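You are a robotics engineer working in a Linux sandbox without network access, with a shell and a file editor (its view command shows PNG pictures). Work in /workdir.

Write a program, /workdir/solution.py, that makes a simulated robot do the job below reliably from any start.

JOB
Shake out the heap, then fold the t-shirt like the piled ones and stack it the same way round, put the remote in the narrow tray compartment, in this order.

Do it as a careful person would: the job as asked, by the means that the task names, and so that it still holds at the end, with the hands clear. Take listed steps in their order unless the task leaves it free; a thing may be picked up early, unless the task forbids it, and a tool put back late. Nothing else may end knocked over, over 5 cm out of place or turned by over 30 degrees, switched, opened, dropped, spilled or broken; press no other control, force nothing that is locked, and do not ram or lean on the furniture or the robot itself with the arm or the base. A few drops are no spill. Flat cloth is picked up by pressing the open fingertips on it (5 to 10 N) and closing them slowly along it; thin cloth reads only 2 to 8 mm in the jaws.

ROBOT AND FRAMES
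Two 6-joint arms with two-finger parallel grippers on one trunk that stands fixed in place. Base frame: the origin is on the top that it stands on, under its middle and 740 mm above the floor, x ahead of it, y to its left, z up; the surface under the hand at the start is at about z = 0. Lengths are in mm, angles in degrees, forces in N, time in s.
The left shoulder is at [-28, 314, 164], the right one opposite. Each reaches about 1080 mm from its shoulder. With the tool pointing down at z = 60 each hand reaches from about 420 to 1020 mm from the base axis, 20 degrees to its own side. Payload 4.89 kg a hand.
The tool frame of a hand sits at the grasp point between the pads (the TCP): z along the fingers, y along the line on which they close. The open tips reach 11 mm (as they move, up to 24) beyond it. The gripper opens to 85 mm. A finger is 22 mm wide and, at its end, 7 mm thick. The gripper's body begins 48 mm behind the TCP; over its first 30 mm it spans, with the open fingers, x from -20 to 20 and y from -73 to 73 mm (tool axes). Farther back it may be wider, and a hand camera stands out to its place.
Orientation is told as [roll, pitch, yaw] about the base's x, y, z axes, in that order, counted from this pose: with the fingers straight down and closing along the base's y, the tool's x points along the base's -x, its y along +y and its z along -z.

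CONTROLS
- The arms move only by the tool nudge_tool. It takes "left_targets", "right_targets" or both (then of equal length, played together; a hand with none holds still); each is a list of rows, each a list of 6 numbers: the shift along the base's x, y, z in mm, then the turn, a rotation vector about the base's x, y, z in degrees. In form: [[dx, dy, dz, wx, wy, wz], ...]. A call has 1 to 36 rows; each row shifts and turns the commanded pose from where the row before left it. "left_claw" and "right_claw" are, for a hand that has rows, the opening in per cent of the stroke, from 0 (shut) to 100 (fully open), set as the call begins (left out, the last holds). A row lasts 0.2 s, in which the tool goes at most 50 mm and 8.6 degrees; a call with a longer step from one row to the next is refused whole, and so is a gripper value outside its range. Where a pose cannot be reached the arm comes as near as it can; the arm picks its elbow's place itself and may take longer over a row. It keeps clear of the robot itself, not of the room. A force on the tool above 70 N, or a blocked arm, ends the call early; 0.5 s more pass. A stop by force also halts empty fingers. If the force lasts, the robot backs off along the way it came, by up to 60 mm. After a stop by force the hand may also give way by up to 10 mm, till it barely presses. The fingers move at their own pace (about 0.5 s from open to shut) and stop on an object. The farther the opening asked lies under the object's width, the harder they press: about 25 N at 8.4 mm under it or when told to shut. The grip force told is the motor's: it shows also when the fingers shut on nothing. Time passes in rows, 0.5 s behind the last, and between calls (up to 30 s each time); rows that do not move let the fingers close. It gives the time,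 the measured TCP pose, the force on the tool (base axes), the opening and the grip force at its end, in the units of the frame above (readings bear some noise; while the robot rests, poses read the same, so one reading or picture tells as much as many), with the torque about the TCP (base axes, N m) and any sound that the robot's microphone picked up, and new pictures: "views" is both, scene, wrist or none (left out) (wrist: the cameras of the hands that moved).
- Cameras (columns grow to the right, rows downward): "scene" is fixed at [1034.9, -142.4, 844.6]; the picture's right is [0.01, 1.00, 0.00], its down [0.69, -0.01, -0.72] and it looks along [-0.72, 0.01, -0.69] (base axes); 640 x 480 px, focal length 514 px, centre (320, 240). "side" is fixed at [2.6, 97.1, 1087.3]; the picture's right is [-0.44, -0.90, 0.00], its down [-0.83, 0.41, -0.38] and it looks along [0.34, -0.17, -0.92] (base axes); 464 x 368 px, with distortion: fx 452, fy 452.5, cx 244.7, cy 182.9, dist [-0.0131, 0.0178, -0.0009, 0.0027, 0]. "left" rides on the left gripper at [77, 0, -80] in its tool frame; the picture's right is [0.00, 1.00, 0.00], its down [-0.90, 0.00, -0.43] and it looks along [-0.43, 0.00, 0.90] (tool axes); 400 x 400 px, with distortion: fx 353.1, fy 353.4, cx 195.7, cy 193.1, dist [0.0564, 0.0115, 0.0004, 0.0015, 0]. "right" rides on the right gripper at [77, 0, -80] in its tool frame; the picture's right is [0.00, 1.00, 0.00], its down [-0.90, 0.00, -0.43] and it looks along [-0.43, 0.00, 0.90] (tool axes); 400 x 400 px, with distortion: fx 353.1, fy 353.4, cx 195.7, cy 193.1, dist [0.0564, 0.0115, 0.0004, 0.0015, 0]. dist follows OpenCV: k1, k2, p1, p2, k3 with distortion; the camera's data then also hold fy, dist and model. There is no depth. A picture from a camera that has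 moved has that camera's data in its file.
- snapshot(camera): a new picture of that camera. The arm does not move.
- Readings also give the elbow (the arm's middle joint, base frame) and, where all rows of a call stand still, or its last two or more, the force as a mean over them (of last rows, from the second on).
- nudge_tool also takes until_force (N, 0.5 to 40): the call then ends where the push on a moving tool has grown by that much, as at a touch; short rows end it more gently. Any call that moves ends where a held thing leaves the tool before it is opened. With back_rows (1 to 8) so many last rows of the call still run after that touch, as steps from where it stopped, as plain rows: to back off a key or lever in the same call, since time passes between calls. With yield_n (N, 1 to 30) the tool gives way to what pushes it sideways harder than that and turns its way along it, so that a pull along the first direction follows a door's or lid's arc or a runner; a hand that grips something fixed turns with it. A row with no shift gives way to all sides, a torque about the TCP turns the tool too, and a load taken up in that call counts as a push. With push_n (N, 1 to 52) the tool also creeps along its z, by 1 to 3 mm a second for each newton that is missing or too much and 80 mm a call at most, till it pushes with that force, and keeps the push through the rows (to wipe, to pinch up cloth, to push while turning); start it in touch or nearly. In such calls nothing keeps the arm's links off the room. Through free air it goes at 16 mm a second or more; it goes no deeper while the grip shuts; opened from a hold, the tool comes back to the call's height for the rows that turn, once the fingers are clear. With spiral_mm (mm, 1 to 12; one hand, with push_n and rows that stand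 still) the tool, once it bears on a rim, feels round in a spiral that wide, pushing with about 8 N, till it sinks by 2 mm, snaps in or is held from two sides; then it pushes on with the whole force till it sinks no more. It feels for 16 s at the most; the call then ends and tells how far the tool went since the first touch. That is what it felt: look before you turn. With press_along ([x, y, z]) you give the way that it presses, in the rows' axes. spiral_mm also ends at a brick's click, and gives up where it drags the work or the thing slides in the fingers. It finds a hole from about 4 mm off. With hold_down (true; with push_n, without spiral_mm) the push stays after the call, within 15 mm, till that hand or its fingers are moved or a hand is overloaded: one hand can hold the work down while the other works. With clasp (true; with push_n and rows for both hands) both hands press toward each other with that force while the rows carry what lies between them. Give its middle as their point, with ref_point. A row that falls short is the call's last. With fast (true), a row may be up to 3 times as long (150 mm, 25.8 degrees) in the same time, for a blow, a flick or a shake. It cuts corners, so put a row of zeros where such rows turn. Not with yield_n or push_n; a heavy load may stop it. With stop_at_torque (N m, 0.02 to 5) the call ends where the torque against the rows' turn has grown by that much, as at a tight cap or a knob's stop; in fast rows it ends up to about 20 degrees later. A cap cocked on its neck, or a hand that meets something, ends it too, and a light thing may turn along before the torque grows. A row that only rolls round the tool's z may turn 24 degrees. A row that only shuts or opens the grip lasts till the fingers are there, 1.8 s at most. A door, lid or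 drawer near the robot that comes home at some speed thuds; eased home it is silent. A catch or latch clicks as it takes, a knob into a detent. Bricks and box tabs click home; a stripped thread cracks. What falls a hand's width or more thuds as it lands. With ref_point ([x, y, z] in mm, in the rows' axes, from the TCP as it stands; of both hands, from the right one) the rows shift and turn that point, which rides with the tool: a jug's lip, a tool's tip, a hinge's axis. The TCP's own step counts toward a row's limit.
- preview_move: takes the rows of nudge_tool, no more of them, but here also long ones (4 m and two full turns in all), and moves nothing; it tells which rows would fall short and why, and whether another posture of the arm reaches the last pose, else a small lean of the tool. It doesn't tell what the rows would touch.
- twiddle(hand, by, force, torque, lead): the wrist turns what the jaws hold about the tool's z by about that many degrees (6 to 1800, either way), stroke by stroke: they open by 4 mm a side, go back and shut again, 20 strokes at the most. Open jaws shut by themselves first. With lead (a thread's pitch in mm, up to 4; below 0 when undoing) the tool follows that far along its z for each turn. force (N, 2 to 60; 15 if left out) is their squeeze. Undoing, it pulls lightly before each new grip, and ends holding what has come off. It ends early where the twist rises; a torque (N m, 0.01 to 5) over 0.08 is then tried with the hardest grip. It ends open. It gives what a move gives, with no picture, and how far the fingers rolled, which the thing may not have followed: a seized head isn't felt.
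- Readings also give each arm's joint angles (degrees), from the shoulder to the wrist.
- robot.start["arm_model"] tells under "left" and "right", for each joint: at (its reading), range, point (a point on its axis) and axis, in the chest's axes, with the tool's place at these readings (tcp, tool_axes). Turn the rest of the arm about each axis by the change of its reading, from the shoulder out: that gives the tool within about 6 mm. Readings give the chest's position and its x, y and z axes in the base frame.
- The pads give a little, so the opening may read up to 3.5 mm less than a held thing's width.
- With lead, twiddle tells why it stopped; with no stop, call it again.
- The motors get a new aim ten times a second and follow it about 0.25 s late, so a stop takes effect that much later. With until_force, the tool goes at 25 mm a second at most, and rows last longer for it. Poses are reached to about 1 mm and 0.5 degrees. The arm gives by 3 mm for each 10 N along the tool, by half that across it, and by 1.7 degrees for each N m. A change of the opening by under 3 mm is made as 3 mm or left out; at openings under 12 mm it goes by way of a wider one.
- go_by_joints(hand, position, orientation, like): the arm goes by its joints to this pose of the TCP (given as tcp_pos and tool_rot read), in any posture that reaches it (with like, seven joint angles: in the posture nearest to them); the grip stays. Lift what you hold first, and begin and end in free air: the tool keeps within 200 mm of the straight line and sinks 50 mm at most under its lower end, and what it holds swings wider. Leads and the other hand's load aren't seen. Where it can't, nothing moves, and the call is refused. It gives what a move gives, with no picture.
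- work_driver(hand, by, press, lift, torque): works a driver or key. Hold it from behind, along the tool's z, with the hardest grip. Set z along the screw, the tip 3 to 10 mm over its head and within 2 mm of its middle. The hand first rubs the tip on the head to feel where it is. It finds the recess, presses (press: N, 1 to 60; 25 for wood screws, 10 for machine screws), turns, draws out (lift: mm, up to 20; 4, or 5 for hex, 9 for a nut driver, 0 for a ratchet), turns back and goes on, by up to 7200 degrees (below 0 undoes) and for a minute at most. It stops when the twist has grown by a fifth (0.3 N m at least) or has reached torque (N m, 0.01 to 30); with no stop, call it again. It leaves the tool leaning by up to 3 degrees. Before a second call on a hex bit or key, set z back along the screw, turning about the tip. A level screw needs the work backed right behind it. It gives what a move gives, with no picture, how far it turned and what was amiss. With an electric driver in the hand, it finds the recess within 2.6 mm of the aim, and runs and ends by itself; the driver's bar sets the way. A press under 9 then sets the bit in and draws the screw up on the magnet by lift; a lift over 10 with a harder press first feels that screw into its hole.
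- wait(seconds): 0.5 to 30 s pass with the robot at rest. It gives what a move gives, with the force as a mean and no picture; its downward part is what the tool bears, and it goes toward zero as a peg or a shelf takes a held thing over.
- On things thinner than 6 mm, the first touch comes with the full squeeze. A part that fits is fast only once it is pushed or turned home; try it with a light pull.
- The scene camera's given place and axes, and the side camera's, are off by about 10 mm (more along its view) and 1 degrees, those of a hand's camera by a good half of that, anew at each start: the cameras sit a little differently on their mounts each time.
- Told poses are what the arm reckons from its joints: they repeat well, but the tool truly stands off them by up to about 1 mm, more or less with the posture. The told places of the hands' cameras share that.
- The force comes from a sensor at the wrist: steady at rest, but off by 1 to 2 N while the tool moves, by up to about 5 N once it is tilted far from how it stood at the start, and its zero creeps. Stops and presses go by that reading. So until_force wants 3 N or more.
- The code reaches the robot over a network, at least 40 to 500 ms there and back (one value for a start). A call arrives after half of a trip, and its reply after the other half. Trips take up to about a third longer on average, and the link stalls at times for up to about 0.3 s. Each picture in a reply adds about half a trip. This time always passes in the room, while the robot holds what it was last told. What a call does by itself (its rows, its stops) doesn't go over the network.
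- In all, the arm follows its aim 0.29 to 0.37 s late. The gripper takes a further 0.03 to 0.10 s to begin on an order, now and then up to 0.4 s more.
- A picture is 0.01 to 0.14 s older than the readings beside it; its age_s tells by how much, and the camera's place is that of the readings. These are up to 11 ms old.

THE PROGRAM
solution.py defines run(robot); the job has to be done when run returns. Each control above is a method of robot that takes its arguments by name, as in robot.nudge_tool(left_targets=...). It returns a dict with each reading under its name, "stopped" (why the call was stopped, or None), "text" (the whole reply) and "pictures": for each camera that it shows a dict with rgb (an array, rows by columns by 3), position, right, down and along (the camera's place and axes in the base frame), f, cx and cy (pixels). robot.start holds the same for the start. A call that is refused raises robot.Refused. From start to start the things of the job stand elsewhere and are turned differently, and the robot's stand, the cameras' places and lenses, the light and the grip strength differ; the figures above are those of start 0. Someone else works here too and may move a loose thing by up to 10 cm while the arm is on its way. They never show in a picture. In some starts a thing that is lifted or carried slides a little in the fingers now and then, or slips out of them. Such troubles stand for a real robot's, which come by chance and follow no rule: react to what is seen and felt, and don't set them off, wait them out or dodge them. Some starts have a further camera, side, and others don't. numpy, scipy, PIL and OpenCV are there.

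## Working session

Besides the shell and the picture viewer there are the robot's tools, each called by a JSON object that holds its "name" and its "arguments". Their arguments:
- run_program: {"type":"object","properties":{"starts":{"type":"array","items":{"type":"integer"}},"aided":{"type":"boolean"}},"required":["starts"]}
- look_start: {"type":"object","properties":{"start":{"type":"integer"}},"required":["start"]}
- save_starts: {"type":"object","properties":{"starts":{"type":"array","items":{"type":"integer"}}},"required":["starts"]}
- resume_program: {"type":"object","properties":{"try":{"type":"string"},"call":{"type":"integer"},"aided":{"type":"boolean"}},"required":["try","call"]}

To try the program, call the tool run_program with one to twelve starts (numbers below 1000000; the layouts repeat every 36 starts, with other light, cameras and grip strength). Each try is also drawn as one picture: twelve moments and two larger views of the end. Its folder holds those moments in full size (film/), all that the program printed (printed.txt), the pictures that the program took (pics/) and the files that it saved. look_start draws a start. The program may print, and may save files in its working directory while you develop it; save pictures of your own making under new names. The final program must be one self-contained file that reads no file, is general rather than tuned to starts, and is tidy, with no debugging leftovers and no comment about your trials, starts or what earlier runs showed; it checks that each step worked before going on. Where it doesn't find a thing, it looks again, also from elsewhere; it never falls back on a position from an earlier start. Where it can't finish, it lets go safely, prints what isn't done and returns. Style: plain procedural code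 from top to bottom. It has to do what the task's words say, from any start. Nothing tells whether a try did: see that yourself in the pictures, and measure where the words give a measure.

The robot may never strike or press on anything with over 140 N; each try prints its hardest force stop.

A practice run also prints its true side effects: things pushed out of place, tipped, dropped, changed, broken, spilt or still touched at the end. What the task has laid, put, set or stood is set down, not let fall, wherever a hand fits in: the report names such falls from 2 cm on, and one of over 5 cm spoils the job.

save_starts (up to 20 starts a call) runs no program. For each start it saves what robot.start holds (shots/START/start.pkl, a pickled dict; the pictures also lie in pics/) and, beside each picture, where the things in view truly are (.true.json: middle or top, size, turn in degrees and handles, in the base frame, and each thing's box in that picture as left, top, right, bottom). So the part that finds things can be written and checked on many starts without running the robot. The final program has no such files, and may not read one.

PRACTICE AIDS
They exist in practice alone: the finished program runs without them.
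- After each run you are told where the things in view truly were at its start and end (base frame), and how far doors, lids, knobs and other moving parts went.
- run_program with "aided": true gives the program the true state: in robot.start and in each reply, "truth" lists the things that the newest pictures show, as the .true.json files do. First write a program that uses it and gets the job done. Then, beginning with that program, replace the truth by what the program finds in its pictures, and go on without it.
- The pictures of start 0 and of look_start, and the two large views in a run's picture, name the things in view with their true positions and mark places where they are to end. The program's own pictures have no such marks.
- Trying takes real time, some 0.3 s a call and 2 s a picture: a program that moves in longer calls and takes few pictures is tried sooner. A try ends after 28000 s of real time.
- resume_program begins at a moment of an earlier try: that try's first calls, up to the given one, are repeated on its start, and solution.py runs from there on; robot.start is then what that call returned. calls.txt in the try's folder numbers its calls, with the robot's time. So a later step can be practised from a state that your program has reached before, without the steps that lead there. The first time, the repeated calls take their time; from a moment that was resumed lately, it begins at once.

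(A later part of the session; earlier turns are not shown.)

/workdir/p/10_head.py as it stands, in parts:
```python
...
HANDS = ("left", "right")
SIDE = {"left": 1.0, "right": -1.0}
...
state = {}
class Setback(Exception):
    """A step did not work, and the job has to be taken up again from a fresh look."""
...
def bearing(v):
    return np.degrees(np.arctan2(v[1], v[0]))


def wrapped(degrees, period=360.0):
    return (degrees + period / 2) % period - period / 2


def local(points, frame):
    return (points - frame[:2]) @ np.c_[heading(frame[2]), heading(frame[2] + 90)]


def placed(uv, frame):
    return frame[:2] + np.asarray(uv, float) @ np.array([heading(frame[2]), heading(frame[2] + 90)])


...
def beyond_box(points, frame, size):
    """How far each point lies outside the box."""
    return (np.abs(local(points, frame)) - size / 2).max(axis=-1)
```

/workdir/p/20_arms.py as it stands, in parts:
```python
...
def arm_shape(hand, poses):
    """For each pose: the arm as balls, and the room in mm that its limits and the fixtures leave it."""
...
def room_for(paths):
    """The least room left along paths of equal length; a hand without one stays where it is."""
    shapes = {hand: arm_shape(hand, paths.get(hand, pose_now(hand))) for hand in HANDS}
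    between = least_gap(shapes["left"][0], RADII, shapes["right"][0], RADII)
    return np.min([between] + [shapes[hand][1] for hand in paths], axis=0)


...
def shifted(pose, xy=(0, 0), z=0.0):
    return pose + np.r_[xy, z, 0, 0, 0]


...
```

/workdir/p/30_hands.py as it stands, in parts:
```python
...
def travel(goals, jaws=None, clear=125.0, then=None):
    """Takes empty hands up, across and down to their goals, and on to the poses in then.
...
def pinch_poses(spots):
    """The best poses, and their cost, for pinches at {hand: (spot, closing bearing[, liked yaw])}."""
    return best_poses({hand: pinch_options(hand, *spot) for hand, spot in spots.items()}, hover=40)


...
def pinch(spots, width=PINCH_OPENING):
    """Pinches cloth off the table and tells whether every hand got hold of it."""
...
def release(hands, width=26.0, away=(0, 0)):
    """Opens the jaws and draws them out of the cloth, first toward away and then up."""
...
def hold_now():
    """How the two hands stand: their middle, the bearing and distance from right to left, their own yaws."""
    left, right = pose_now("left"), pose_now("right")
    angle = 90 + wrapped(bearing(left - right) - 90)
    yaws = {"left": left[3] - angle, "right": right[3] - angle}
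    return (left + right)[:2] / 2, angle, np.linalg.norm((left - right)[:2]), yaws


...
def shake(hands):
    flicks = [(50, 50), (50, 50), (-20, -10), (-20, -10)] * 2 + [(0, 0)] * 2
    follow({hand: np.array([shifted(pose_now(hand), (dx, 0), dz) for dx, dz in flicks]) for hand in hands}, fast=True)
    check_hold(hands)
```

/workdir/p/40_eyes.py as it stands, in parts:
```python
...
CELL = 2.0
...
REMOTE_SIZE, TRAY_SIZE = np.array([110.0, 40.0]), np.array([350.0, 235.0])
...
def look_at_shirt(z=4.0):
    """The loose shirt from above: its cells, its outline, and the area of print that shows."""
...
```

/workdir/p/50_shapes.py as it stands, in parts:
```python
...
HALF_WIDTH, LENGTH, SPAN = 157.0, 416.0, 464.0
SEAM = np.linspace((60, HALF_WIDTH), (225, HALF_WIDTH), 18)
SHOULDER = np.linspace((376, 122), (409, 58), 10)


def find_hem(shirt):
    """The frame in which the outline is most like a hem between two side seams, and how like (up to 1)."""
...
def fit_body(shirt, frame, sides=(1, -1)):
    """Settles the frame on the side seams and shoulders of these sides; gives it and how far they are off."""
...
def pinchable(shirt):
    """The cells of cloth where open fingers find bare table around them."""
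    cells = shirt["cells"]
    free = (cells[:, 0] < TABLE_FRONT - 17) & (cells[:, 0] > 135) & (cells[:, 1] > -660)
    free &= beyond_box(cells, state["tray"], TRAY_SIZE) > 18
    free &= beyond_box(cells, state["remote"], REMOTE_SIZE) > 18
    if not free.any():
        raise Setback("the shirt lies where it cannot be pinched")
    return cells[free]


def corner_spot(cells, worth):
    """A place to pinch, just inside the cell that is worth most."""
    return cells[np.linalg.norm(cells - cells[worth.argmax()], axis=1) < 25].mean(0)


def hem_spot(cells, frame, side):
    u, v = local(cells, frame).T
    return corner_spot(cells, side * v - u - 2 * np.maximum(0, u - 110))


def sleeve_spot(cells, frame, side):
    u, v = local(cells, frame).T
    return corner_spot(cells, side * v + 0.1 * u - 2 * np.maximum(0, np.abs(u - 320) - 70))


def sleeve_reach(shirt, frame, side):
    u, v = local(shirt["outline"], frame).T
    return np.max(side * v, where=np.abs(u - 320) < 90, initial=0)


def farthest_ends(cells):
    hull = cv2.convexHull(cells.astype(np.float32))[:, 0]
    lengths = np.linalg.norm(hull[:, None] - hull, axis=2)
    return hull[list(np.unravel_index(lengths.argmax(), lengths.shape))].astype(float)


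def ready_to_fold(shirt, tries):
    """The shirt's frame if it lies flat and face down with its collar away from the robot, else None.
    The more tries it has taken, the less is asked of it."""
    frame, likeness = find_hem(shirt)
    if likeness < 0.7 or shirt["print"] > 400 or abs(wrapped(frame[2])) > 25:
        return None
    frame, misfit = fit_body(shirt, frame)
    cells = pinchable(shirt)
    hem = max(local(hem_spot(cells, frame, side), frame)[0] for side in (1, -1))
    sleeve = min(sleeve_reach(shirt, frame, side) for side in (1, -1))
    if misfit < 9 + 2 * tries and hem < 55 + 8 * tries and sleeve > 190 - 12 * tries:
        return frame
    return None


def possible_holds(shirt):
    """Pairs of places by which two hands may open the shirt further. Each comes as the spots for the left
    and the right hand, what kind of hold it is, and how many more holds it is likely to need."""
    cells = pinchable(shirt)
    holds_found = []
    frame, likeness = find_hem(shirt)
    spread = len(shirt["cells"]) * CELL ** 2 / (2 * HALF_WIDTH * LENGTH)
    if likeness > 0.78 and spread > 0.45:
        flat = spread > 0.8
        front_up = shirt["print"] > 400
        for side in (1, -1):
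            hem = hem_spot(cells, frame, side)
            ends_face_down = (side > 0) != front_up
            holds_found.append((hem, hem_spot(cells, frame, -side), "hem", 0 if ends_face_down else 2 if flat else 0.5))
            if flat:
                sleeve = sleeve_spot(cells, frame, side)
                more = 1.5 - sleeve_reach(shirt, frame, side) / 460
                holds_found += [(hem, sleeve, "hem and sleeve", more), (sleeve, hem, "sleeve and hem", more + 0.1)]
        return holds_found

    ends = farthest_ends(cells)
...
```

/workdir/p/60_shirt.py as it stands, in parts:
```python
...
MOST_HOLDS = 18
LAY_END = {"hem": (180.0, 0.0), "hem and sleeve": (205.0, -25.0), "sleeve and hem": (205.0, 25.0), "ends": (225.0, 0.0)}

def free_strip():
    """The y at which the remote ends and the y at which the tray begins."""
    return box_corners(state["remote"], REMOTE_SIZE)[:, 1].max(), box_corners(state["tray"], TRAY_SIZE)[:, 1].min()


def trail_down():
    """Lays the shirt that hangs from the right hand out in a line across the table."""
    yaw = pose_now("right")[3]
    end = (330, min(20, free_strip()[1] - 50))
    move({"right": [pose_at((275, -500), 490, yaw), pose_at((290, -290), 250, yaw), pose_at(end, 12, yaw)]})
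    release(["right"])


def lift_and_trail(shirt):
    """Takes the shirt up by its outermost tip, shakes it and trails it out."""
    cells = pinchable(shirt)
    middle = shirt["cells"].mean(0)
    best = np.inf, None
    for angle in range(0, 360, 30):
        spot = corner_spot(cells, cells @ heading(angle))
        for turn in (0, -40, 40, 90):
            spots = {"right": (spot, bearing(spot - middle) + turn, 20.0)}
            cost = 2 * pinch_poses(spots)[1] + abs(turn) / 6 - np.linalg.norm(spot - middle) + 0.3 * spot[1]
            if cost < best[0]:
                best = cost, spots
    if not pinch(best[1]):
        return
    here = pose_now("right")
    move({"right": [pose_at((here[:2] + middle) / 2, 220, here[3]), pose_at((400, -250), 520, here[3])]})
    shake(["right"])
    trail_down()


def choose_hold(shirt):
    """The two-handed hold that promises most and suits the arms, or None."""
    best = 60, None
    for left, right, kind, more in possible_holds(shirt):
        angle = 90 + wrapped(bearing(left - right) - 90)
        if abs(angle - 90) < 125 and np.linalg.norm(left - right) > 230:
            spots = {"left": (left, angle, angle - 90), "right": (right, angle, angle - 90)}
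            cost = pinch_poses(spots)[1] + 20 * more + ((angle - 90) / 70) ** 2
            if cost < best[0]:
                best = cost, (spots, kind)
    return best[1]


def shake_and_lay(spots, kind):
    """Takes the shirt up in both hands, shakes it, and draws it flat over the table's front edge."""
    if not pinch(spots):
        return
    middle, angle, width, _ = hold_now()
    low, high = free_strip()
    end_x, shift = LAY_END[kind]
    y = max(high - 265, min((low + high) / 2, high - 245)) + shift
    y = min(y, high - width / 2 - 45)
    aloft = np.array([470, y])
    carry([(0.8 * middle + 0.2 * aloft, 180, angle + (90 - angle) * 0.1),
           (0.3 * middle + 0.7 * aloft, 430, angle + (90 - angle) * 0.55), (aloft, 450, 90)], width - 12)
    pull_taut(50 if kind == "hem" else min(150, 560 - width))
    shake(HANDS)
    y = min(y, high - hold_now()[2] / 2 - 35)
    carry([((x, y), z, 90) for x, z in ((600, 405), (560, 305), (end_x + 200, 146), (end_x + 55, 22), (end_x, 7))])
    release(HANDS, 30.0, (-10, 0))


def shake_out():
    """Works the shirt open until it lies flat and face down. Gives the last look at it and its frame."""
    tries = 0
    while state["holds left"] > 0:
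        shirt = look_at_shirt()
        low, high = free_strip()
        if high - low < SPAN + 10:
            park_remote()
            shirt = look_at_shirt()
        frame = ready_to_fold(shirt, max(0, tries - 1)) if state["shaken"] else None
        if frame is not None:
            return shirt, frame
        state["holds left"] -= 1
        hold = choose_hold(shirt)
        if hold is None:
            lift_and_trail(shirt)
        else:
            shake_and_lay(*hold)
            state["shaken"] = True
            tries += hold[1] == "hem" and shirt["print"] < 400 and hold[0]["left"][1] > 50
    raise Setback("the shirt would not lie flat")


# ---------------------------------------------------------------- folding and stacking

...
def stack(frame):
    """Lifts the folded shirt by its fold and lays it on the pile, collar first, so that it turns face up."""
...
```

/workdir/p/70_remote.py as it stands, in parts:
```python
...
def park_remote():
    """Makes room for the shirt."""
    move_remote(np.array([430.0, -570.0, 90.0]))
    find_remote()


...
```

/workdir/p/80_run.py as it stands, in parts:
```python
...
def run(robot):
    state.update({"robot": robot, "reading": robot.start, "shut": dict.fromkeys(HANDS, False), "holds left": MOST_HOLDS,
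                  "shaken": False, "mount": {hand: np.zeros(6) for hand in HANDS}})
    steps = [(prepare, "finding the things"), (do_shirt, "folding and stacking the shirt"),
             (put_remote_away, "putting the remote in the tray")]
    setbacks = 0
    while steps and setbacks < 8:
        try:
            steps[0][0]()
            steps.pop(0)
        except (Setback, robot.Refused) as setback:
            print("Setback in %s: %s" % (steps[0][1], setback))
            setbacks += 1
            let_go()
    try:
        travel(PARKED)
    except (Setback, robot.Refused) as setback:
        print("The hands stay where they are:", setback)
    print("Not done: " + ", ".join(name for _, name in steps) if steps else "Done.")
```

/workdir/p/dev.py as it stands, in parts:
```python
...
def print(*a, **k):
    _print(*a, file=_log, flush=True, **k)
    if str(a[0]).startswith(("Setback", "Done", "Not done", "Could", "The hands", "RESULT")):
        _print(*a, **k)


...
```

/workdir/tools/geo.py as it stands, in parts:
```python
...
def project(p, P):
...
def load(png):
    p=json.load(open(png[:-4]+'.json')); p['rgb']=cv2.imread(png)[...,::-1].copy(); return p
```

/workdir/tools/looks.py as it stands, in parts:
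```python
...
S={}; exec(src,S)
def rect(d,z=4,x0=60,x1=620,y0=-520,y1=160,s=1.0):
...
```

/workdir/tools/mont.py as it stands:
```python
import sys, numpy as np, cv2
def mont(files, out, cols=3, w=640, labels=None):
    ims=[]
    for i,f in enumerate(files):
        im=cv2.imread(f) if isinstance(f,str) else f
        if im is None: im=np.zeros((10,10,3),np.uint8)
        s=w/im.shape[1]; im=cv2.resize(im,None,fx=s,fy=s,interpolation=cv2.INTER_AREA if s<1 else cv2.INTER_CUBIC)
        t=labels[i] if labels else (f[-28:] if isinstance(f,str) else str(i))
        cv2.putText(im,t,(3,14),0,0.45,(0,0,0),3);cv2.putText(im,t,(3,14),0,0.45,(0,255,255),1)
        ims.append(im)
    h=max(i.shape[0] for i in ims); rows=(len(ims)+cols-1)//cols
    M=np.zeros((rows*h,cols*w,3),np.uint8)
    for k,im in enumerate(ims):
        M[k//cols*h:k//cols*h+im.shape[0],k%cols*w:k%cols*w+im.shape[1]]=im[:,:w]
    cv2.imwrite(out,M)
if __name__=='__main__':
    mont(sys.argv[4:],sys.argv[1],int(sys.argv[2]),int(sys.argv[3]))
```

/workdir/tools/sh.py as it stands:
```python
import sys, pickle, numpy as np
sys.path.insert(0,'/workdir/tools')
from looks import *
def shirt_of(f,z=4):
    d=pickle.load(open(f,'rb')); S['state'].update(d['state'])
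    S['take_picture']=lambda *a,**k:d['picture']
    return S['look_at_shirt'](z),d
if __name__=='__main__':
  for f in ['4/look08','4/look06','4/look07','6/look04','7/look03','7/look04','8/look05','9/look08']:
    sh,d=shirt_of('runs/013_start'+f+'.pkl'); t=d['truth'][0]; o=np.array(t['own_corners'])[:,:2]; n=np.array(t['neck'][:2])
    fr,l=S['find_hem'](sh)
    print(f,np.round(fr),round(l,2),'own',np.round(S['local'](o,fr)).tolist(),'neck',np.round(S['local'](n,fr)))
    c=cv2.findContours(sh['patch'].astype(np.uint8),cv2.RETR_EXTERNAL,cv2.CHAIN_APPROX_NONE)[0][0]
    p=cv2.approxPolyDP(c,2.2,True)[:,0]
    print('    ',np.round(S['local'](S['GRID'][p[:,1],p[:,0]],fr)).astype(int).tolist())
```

```bash
cd /workdir && python3 - <<'E'
s=open('p/50_shapes.py').read()
a=s.index('def farthest_ends')
s=s[:a]+'''def farthest_ends(cells):
    hull = cv2.convexHull(cells.astype(np.float32))[:, 0]
    lengths = np.linalg.norm(hull[:, None] - hull, axis=2)
    return hull[list(np.unravel_index(lengths.argmax(), lengths.shape))].astype(float)


def find_collar(shirt, frame):
    """The frame moved to the middle between the collar's tips, and how far the outline is off there."""
    steps = np.stack(np.meshgrid(np.arange(-30, 31, 1.5), np.arange(-36, 37, 1.5)), axis=-1).reshape(-1, 1, 2)
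    u, v = local(shirt["outline"], frame).T
    steps = steps + (u[np.abs(v) < 80].max(), 0)
    misfits = np.minimum(cKDTree(np.c_[u, v]).query(COLLAR + steps)[0], 8).mean(axis=1)
    return np.r_[placed(steps[misfits.argmin(), 0], frame), frame[2]], misfits.min()


def ready_to_fold(shirt, tries):
    """The shirt's frame if it lies flat and face down with its collar away from the robot, else None.
    The more tries it has taken, the less is asked of it."""
    frame, likeness = find_hem(shirt)
    if likeness < 0.85 or shirt["print"] > 400 or abs(wrapped(frame[2])) > 25:
        return None
    frame, misfit = fit_body(shirt, frame)
    cells = pinchable(shirt)
    hem = max(local(hem_spot(cells, frame, side), frame)[0] for side in (1, -1))
    sleeve = min(sleeve_reach(shirt, frame, side) for side in (1, -1))
    if misfit < 12 + 3 * tries and hem < 45 + 8 * tries and sleeve > 185 - 10 * tries:
        return frame
    return None


def ends_face_down(shirt, left, right):
    """Whether the shirt will lie face down after a hold by these places. What lies behind the hands turns over."""
    turns_over = local(shirt["cells"].mean(0), np.r_[right, bearing(left - right)])[1] > 0
    return turns_over == (shirt["print"] > 400), turns_over


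def open_holds(shirt, frame):
    """The holds for a shirt whose hem shows. The last hold should not turn it over, since that curls the hem."""
    cells = pinchable(shirt)
    found = []
    for side in (1, -1):
        hem, other, sleeve = hem_spot(cells, frame, side), hem_spot(cells, frame, -side), sleeve_spot(cells, frame, side)
        face_down, turns_over = ends_face_down(shirt, hem, other)
        again = state["last hold"] == "hem"
        found.append((hem, other, "hem", 3.5 if not face_down else 2.5 if turns_over or again else 0))
        for left, right, kind in ((hem, sleeve, "hem and sleeve"), (sleeve, hem, "sleeve and hem")):
            more = 1.5 + (not ends_face_down(shirt, left, right)[0]) - sleeve_reach(shirt, frame, side) / SPAN
            found.append((left, right, kind, more))
    return found


def corner_holds(shirt):
    """The holds for a shirt that was laid down half open: what hung lowest is a corner, and
    the sharpest other tip at a side's length from it is most likely the next corner."""
    cells = pinchable(shirt)
    hull = cv2.approxPolyDP(cv2.convexHull(cells.astype(np.float32)), 8, True)[:, 0].astype(float)
    cover = np.array([(np.linalg.norm(shirt["cells"] - tip, axis=1) < 45).sum() for tip in hull]) * CELL ** 2 / (np.pi * 45 ** 2)
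    promise = hull[:, 0] / 1000 - cover
    spots = [corner_spot(cells, -np.linalg.norm(cells - tip, axis=1)) for tip in hull]
    lowest = np.argmax(hull[:, 0] / 300 - cover)
    found = []
    for k, tip in enumerate(hull):
        length = np.linalg.norm(tip - hull[lowest])
        more = 2 + 8 * (promise.max() - promise[k]) + max(0, 290 - length) / 30 + max(0, length - 370) / 250
        for left, right in ((spots[k], spots[lowest]), (spots[lowest], spots[k])):
            found.append((left, right, "corners", more + 0.5 * (not ends_face_down(shirt, left, right)[0])))
    return found


def possible_holds(shirt):
    """Pairs of places by which two hands may open the shirt further. Each comes as the spots for the left
    and the right hand, what kind of hold it is, and how many more holds it is likely to need."""
    frame, likeness = find_hem(shirt)
    area = len(shirt["cells"]) * CELL ** 2
    if likeness > 0.87 and area > 0.7 * 2 * HALF_WIDTH * LENGTH:
        return open_holds(shirt, frame)
    if state["last hold"] is not None and area > 0.48 * 2 * HALF_WIDTH * LENGTH:
        return corner_holds(shirt)
    cells = pinchable(shirt)
    ends = farthest_ends(cells)
    if np.linalg.norm(ends[1] - ends[0]) < 385 or state["last hold"] is not None:
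        return []
    first, last = (corner_spot(cells, -np.linalg.norm(cells - end, axis=1)) for end in ends)
    return [(first, last, "ends", 3), (last, first, "ends", 3)]


'''
s=s.replace('''SHOULDER = np.linspace((376, 122), (409, 58), 10)
''','''SHOULDER = np.linspace((386, 122), (409, 64), 10)
COLLAR = np.array([(u, side * v) for side in (1, -1) for u, v in ((-15, 76), (-12, 68), (-7, 60), (0, 52), (-4, 45),
                                                                  (-9, 37), (-13, 25), (-15, 10))])
''')
s=s.replace('free &= beyond_box(cells, state["tray"], TRAY_SIZE) > 18','free &= beyond_box(cells, state["tray"], TRAY_SIZE) > 28')
s=s.replace('free &= beyond_box(cells, state["remote"], REMOTE_SIZE) > 18','free &= beyond_box(cells, state["remote"], REMOTE_SIZE) > 28')
open('p/50_shapes.py','w').write(s)

s=open('p/60_shirt.py').read()
s=s.replace('''LAY_END = {"hem": (180.0, 0.0), "hem and sleeve": (205.0, -25.0), "sleeve and hem": (205.0, 25.0), "ends": (225.0, 0.0)}''',
'''LAY_Y = -172.0
LAY_END = {"hem": (170.0, 0.0), "hem and sleeve": (200.0, -20.0), "sleeve and hem": (200.0, 20.0),
           "corners": (200.0, 0.0), "ends": (225.0, 0.0)}''')
s=s.replace('''    best = 60, None
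    for left''','''    best = 130, None
    for left''')
s=s.replace('''    if not pinch(spots):
        return
    middle, angle, width, _ = hold_now()
    low, high = free_strip()
    end_x, shift = LAY_END[kind]
    y = max(high - 265, min((low + high) / 2, high - 245)) + shift
    y = min(y, high - width / 2 - 45)
    aloft = np.array([470, y])
''','''    if not pinch(spots):
        return
    middle, angle, width, _ = hold_now()
    high = free_strip()[1]
    end_x, shift = LAY_END[kind]
    y = min(lay_line() + shift, high - width / 2 - 45)
    aloft = np.array([450, y])
''')
s=s.replace('''    release(HANDS, 30.0, (-10, 0))
''','''    release(HANDS, 30.0, (-10, 0))
    state["last hold"] = kind
''')
s=s.replace('''def trail_down():''','''def lay_line():
    """The y along which the middle of the shirt is laid."""
    return min(LAY_Y, free_strip()[1] - SPAN / 2 - 18)


def trail_down():''')
s=s.replace('''    shake(["right"])
    trail_down()
''','''    state["last hold"] = None
    shake(["right"])
    trail_down()
''')
a=s.index('def shake_out'); b=s.index('# ---------------------------------------------------------------- folding')
s=s[:a]+'''def shake_out():
    """Works the shirt open until it lies flat and face down. Gives the last look at it and its frame."""
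    state["last hold"] = None
    kinds = []
    while state["holds left"] > 0:
        shirt = look_at_shirt()
        if free_strip()[0] > lay_line() - SPAN / 2 - 12:
            park_remote()
            shirt = look_at_shirt()
        frame = ready_to_fold(shirt, max(0, kinds.count("hem") - 1)) if state["last hold"] == "hem" else None
        if frame is not None:
            return shirt, frame
        state["holds left"] -= 1
        hold = choose_hold(shirt)
        if hold is None or kinds[-3:] + [hold[1]] == ["corners"] * 4:
            kinds.append("tip")
            lift_and_trail(shirt)
        else:
            kinds.append(hold[1])
            shake_and_lay(*hold)
    raise Setback("the shirt would not lie flat")


'''+s[b:]
open('p/60_shirt.py','w').write(s)
s=open('p/80_run.py').read()
s=s.replace('''"shaken": False, ''','')
open('p/80_run.py','w').write(s)
E
cat > tools/decide.py <<'E'
import sys,re; sys.path.insert(0,'/workdir/tools')
from sh import *
import reach
out,cols,w=sys.argv[1],int(sys.argv[2]),int(sys.argv[3])
ims=[];lab=[]
for a in sys.argv[4:]:
    f,_,last=a.partition(':')
    sh,d=shirt_of(f); S['state']['reading']=reach.state['reading']
    if last or 'last hold' not in d['state']: S['state']['last hold']=None if last=='-' else last or 'corners'
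    im=rect(d); h=S['choose_hold'](sh); P=lambda p:(int(p[1]+520),int(p[0]-60))
    if h:
        for hand,c in (('left',(0,255,0)),('right',(0,0,255))): cv2.circle(im,P(h[0][hand][0]),18,c,4)
    ims.append(im); lab.append(f.split('start')[1].replace('/look','L')[:-4]+' '+(h[1]+' down=%d flip=%d'%S['ends_face_down'](sh,h[0]['left'][0],h[0]['right'][0]) if h else 'None'))
mont(ims,out,cols,w,lab)
E
R=runs/013_start; python3 tools/decide.py viz/a.png 6 330 ${R}0/look02.pkl:- ${R}4/look02.pkl:- ${R}9/look02.pkl:- ${R}4/look03.pkl:- ${R}0/look0{4,5}.pkl ${R}1/look0{3,4}.pkl ${R}3/look{03,04,11}.pkl ${R}4/look0{4,6,7,8}.pkl ${R}5/look{03,04,11}.pkl ${R}6/look0{3,4,7}.pkl ${R}9/look0{4,6,7,8}.pkl ${R}10/look0{4,8}.pkl ${R}11/look0{4,8}.pkl ${R}3/look05.pkl:hem
```

```text
(no output)
```

View /workdir/viz/a.png

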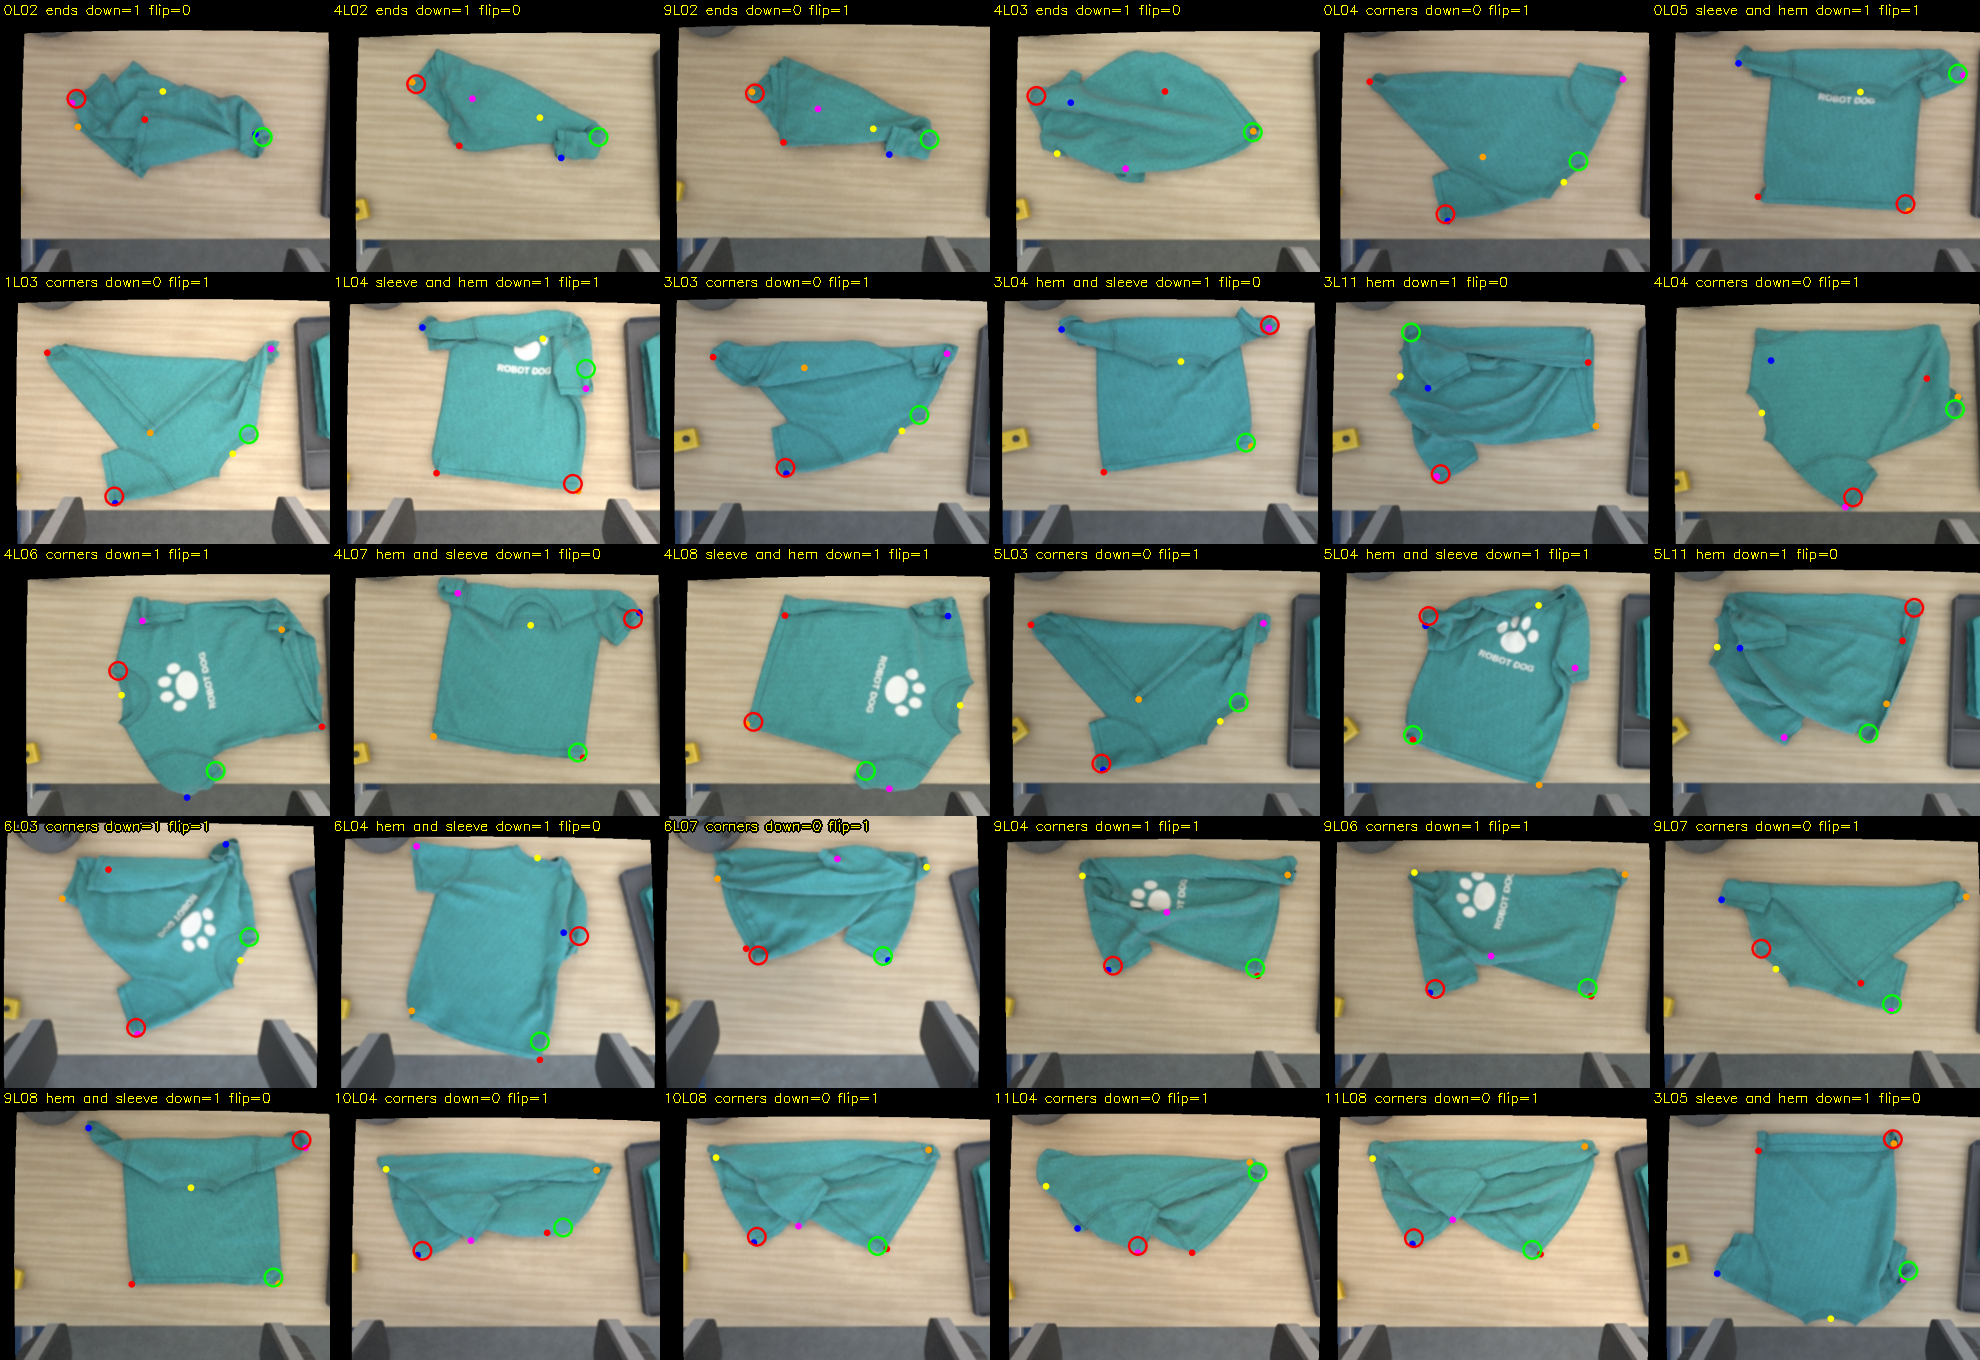

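```bash
cd /workdir && python3 - <<'E'
s=open('p/50_shapes.py').read()
a=s.index('    hull = cv2.approxPolyDP'); b=s.index('def possible_holds')
s=s[:a]+'''    tips = cv2.approxPolyDP(cv2.convexHull(shirt["cells"].astype(np.float32)), 6, True)[:, 0].astype(float)
    spots = np.array([spot_near(cells, tip) for tip in tips])
    cover = (np.linalg.norm(shirt["cells"] - tips[:, None], axis=2) < 65).sum(1) * CELL ** 2 / (np.pi * 65 ** 2)
    promise = tips[:, 0] / 1700 - cover - np.linalg.norm(spots - tips, axis=1) / 900
    lowest = np.argmax(tips[:, 0] / 500 - cover)
    found = []
    for k, length in enumerate(np.linalg.norm(tips - tips[lowest], axis=1)):
        more = 1 + 10 * (promise.max() - promise[k]) + max(0, 280 - length) / 30 + max(0, length - 370) / 250
        for left, right in ((spots[k], spots[lowest]), (spots[lowest], spots[k])):
            found.append((left, right, "corners", more + 0.4 * (not ends_face_down(shirt, left, right)[0])))
    return found


'''+s[b:]
s=s.replace('''def hem_spot(''','''def spot_near(cells, tip):
    return corner_spot(cells, -np.linalg.norm(cells - tip, axis=1))


def hem_spot(''')
s=s.replace('(corner_spot(cells, -np.linalg.norm(cells - end, axis=1)) for end in ends)','(spot_near(cells, end) for end in ends)')
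open('p/50_shapes.py','w').write(s)
E
R=runs/013_start; python3 tools/decide.py viz/a.png 6 330 ${R}0/look04.pkl ${R}1/look03.pkl ${R}2/look03.pkl ${R}8/look03.pkl ${R}3/look03.pkl ${R}4/look0{4,6}.pkl ${R}5/look03.pkl ${R}6/look0{3,7}.pkl ${R}9/look0{4,6,7}.pkl ${R}10/look0{4,8}.pkl ${R}11/look0{4,5,8}.pkl
cat > /tmp/t.py <<'E'
import sys; sys.path.insert(0,'/workdir/tools')
from reach import *
A=lambda *a:np.array(a,float)
state['shut']={'left':False,'right':False}
def follow(paths,jaws=None,**k):
    r=room_for(paths); i=r.argmin(); print('   room %.0f'%r.min(),'n',len(r),i,[np.round(p[i]).astype(int).tolist() for p in paths.values()],[round(float(arm_shape(h,p[i])[1][0])) for h,p in paths.items()])
import reach; reach.follow=follow
for x,y,a in ((166,-153,4.5),(170,-180,8),(170,-172,0),(165,-190,0),(165,-150,0)):
    goals,c=pinch_poses({h:(A(x,y+SIDE[h]*55),a,a-SIDE[h]*90) for h in HANDS}); print(x,y,round(c,1),[np.round(g).astype(int).tolist() for g in goals.values()])
    travel({h:shifted(g,z=40) for h,g in goals.items()},then={h:shifted(g,z=11) for h,g in goals.items()})
E
python3 /tmp/t.py
```

```text
166 -153 13.5 [[166, -104, 7, -86, -4, 45], [166, -214, 3, 94, -2, 24]]
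   room 27 n 25 22 [[166, -104, 62, -86, -4, 43], [166, -214, 60, 94, 5, 21]] [71, 48]
170 -180 15.6 [[171, -131, 7, -82, -6, 45], [169, -241, 3, 83, 3, 24]]
   room 31 n 22 20 [[171, -131, 47, -82, -6, 45], [169, -241, 43, 83, 3, 24]] [77, 46]
170 -172 13.9 [[170, -123, 7, -90, 0, 45], [170, -233, 3, 90, 0, 24]]
   room 26 n 25 21 [[170, -123, 73, -90, 0, 38], [170, -233, 71, 90, 13, 16]] [84, 26]
165 -190 16.6 [[165, -141, 7, -90, 0, 45], [163, -251, 3, 75, 6, 23]]
   room 28 n 21 17 [[165, -141, 86, -90, -3, 39], [163, -251, 84, 75, 19, 17]] [83, 28]
165 -150 13.6 [[165, -101, 7, -90, 0, 45], [165, -211, 3, 90, 0, 24]]
   room 27 n 25 22 [[165, -101, 60, -90, 0, 41], [165, -211, 57, 90, 6, 20]] [72, 49]
```

View /workdir/viz/a.png

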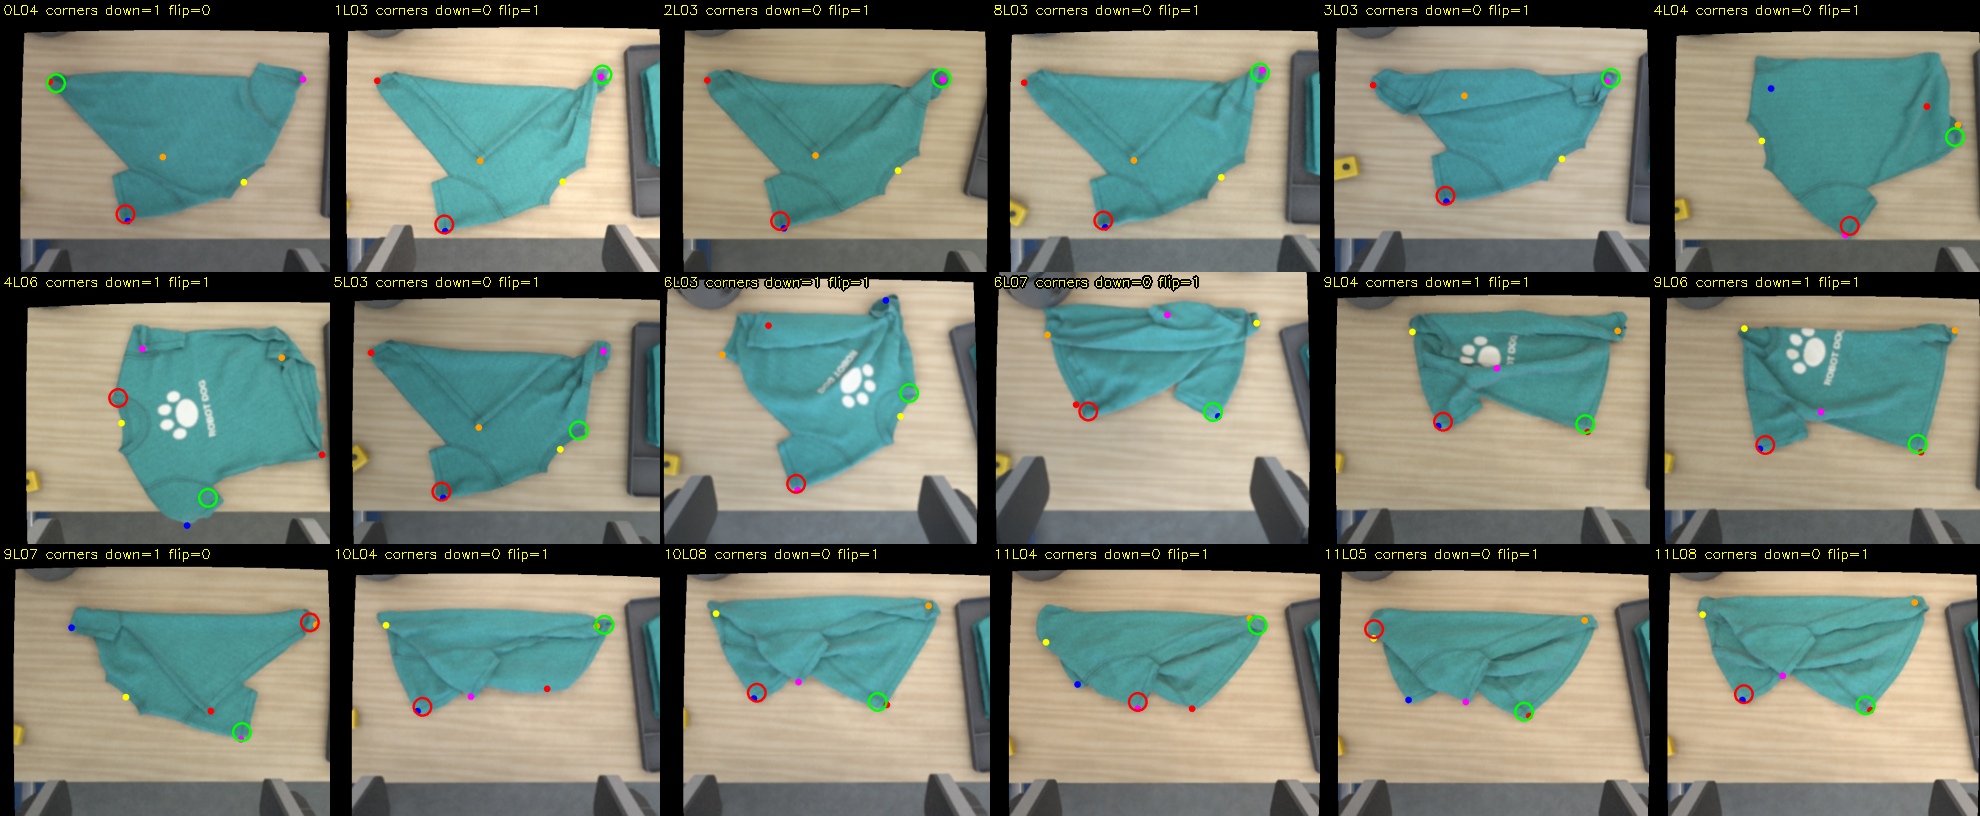

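```bash
cd /workdir && ls runs/013_start1/pics | tr '\n' ' ' | cut -c1-600; ls runs/013_start1/pics/*_right.png | tail -3; python3 tools/mont.py viz/a.png 4 480 runs/013_start1/pics/000_scene.png runs/013_start3/pics/000_scene.png  runs/013_start0/pics/000_side.png $(ls runs/013_start1/pics/*_right.png | sed -n 2,6p)
```

```text
000_left.json 000_left.png 000_right.json 000_right.png 000_scene.json 000_scene.png 000_side.json 000_side.png 002_left.json 002_left.png 005_left.json 005_left.png 007_left.json 007_left.png 010_left.json 010_left.png 013_left.json 013_left.png 015_left.json 015_left.png 018_left.json 018_left.png 020_right.json 020_right.png 023_right.json 023_right.png 025_right.json 025_right.png 028_right.json 028_right.png 031_right.json 031_right.png 033_right.json 033_right.png 036_right.json 036_right.png 038_right.json 038_right.png 041_right.json 041_right.png 043_left.json 043_left.png 046_right.j
runs/013_start1/pics/230_right.png
runs/013_start1/pics/237_right.png
runs/013_start1/pics/239_right.png
```

View /workdir/viz/a.png

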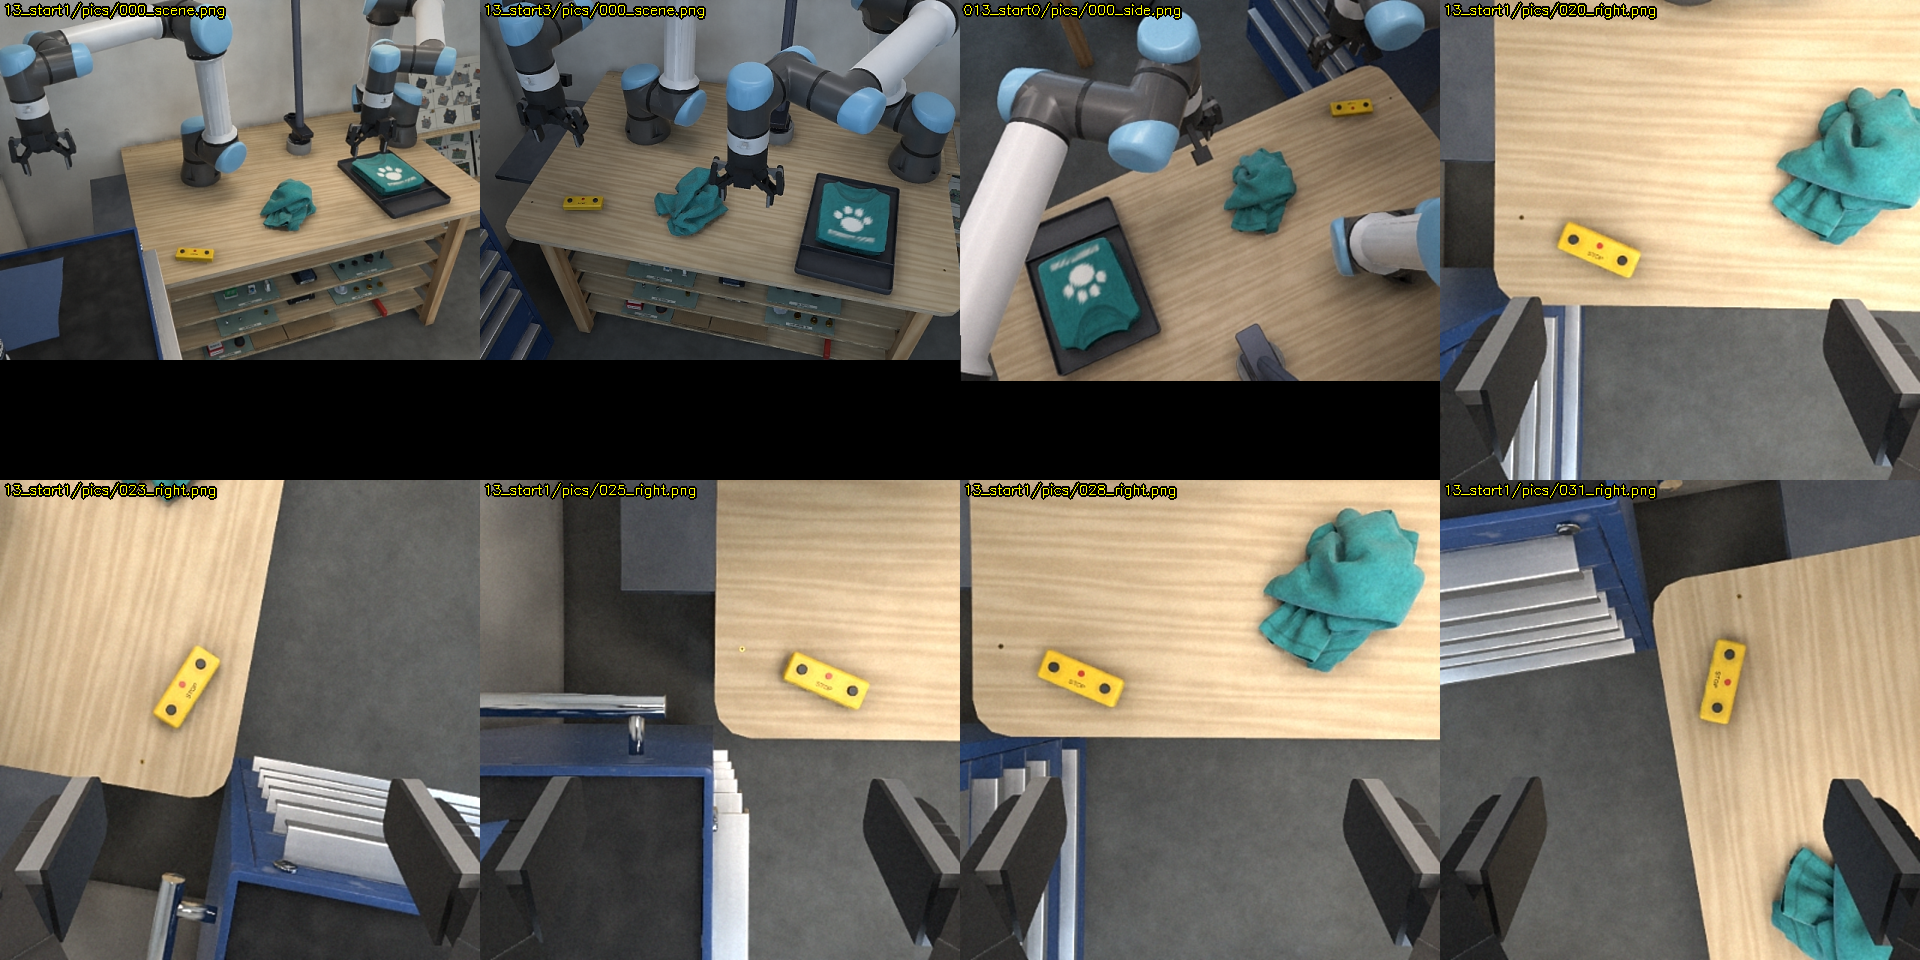

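```bash
cd /workdir && python3 - <<'E'
import sys; sys.path.insert(0,'tools')
import geo, numpy as np
from scipy.optimize import least_squares
R='runs/013_start1/pics/'
P={k:geo.load(R+'%03d_right.png'%k) for k in (23,25)}
for name,a,b in (('corner',(233,878),(709,772)),('bar end',(172,876),(665,706)),('top drawer',(287,857),(748,815))):
    uv={23:np.array([a[0],a[1]-480])/1.2,25:np.array([b[0]-480,b[1]-480])/1.2}
    f=least_squares(lambda X:np.concatenate([geo.project(P[k],X[None])[0]-uv[k] for k in uv]),[560,-680,100]); print(name,np.round(f.x),np.round(f.fun,1))
E
```

```text
corner [ 563. -687.  217.] [-1.8 -0.8 -0.5  1.9]
bar end [ 506. -735.  117.] [-0.5 -0.2 -0.1  0.5]
top drawer [ 598. -657.  233.] [-5.2 -2.3 -1.5  5.5]
```

```bash
cd /workdir && ls runs/013_start7/pics | grep png | tail -22 | tr '\n' ' '; python3 - <<'E'
import sys; sys.path.insert(0,'tools')
from sh import *
import geo
d=pickle.load(open('runs/013_start7/tray03.pkl','rb')); S['state'].update(d['state'])
for k in range(120,127):
    try: p=geo.load('runs/013_start7/pics/%03d_left.png'%k)
    except Exception as e: continue
    p['hand']='left'; c=S['remote_in'](p); print(k,p['position'], c is None or S['box_around'](c))
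    col=S['colours_at'](p,S['GRID'],12.5); r,g,b=np.moveaxis(col,-1,0); y=(1-(b+3)/(r+3))*(g>.6*r)*(r>35)
    cv2.imwrite('viz/y%d.png'%k,np.hstack([p['rgb'][...,::-1],cv2.resize(np.dstack([np.nan_to_num(y)*255,(y>.55)*255,(y>.64)*255])[210:310,450:550].astype(np.uint8),(400,400),interpolation=0)]))
E
python3 tools/mont.py viz/a.png 2 800 viz/y1*.png; rm viz/y1*.png
```

```text
224_right.png 226_right.png 228_right.png 230_right.png 235_left.png 237_right.png 239_right.png 241_right.png 243_right.png 245_right.png 250_left.png 252_right.png 254_right.png 256_right.png 258_right.png 260_right.png 265_left.png 267_right.png 269_right.png 271_right.png 273_right.png 275_right.png [ WARN:0@0.009] global loadsave.cpp:275 findDecoder imread_('viz/y1*.png'): can't open/read file: check file path/integrity
rm: cannot remove 'viz/y1*.png': No such file or directory
```

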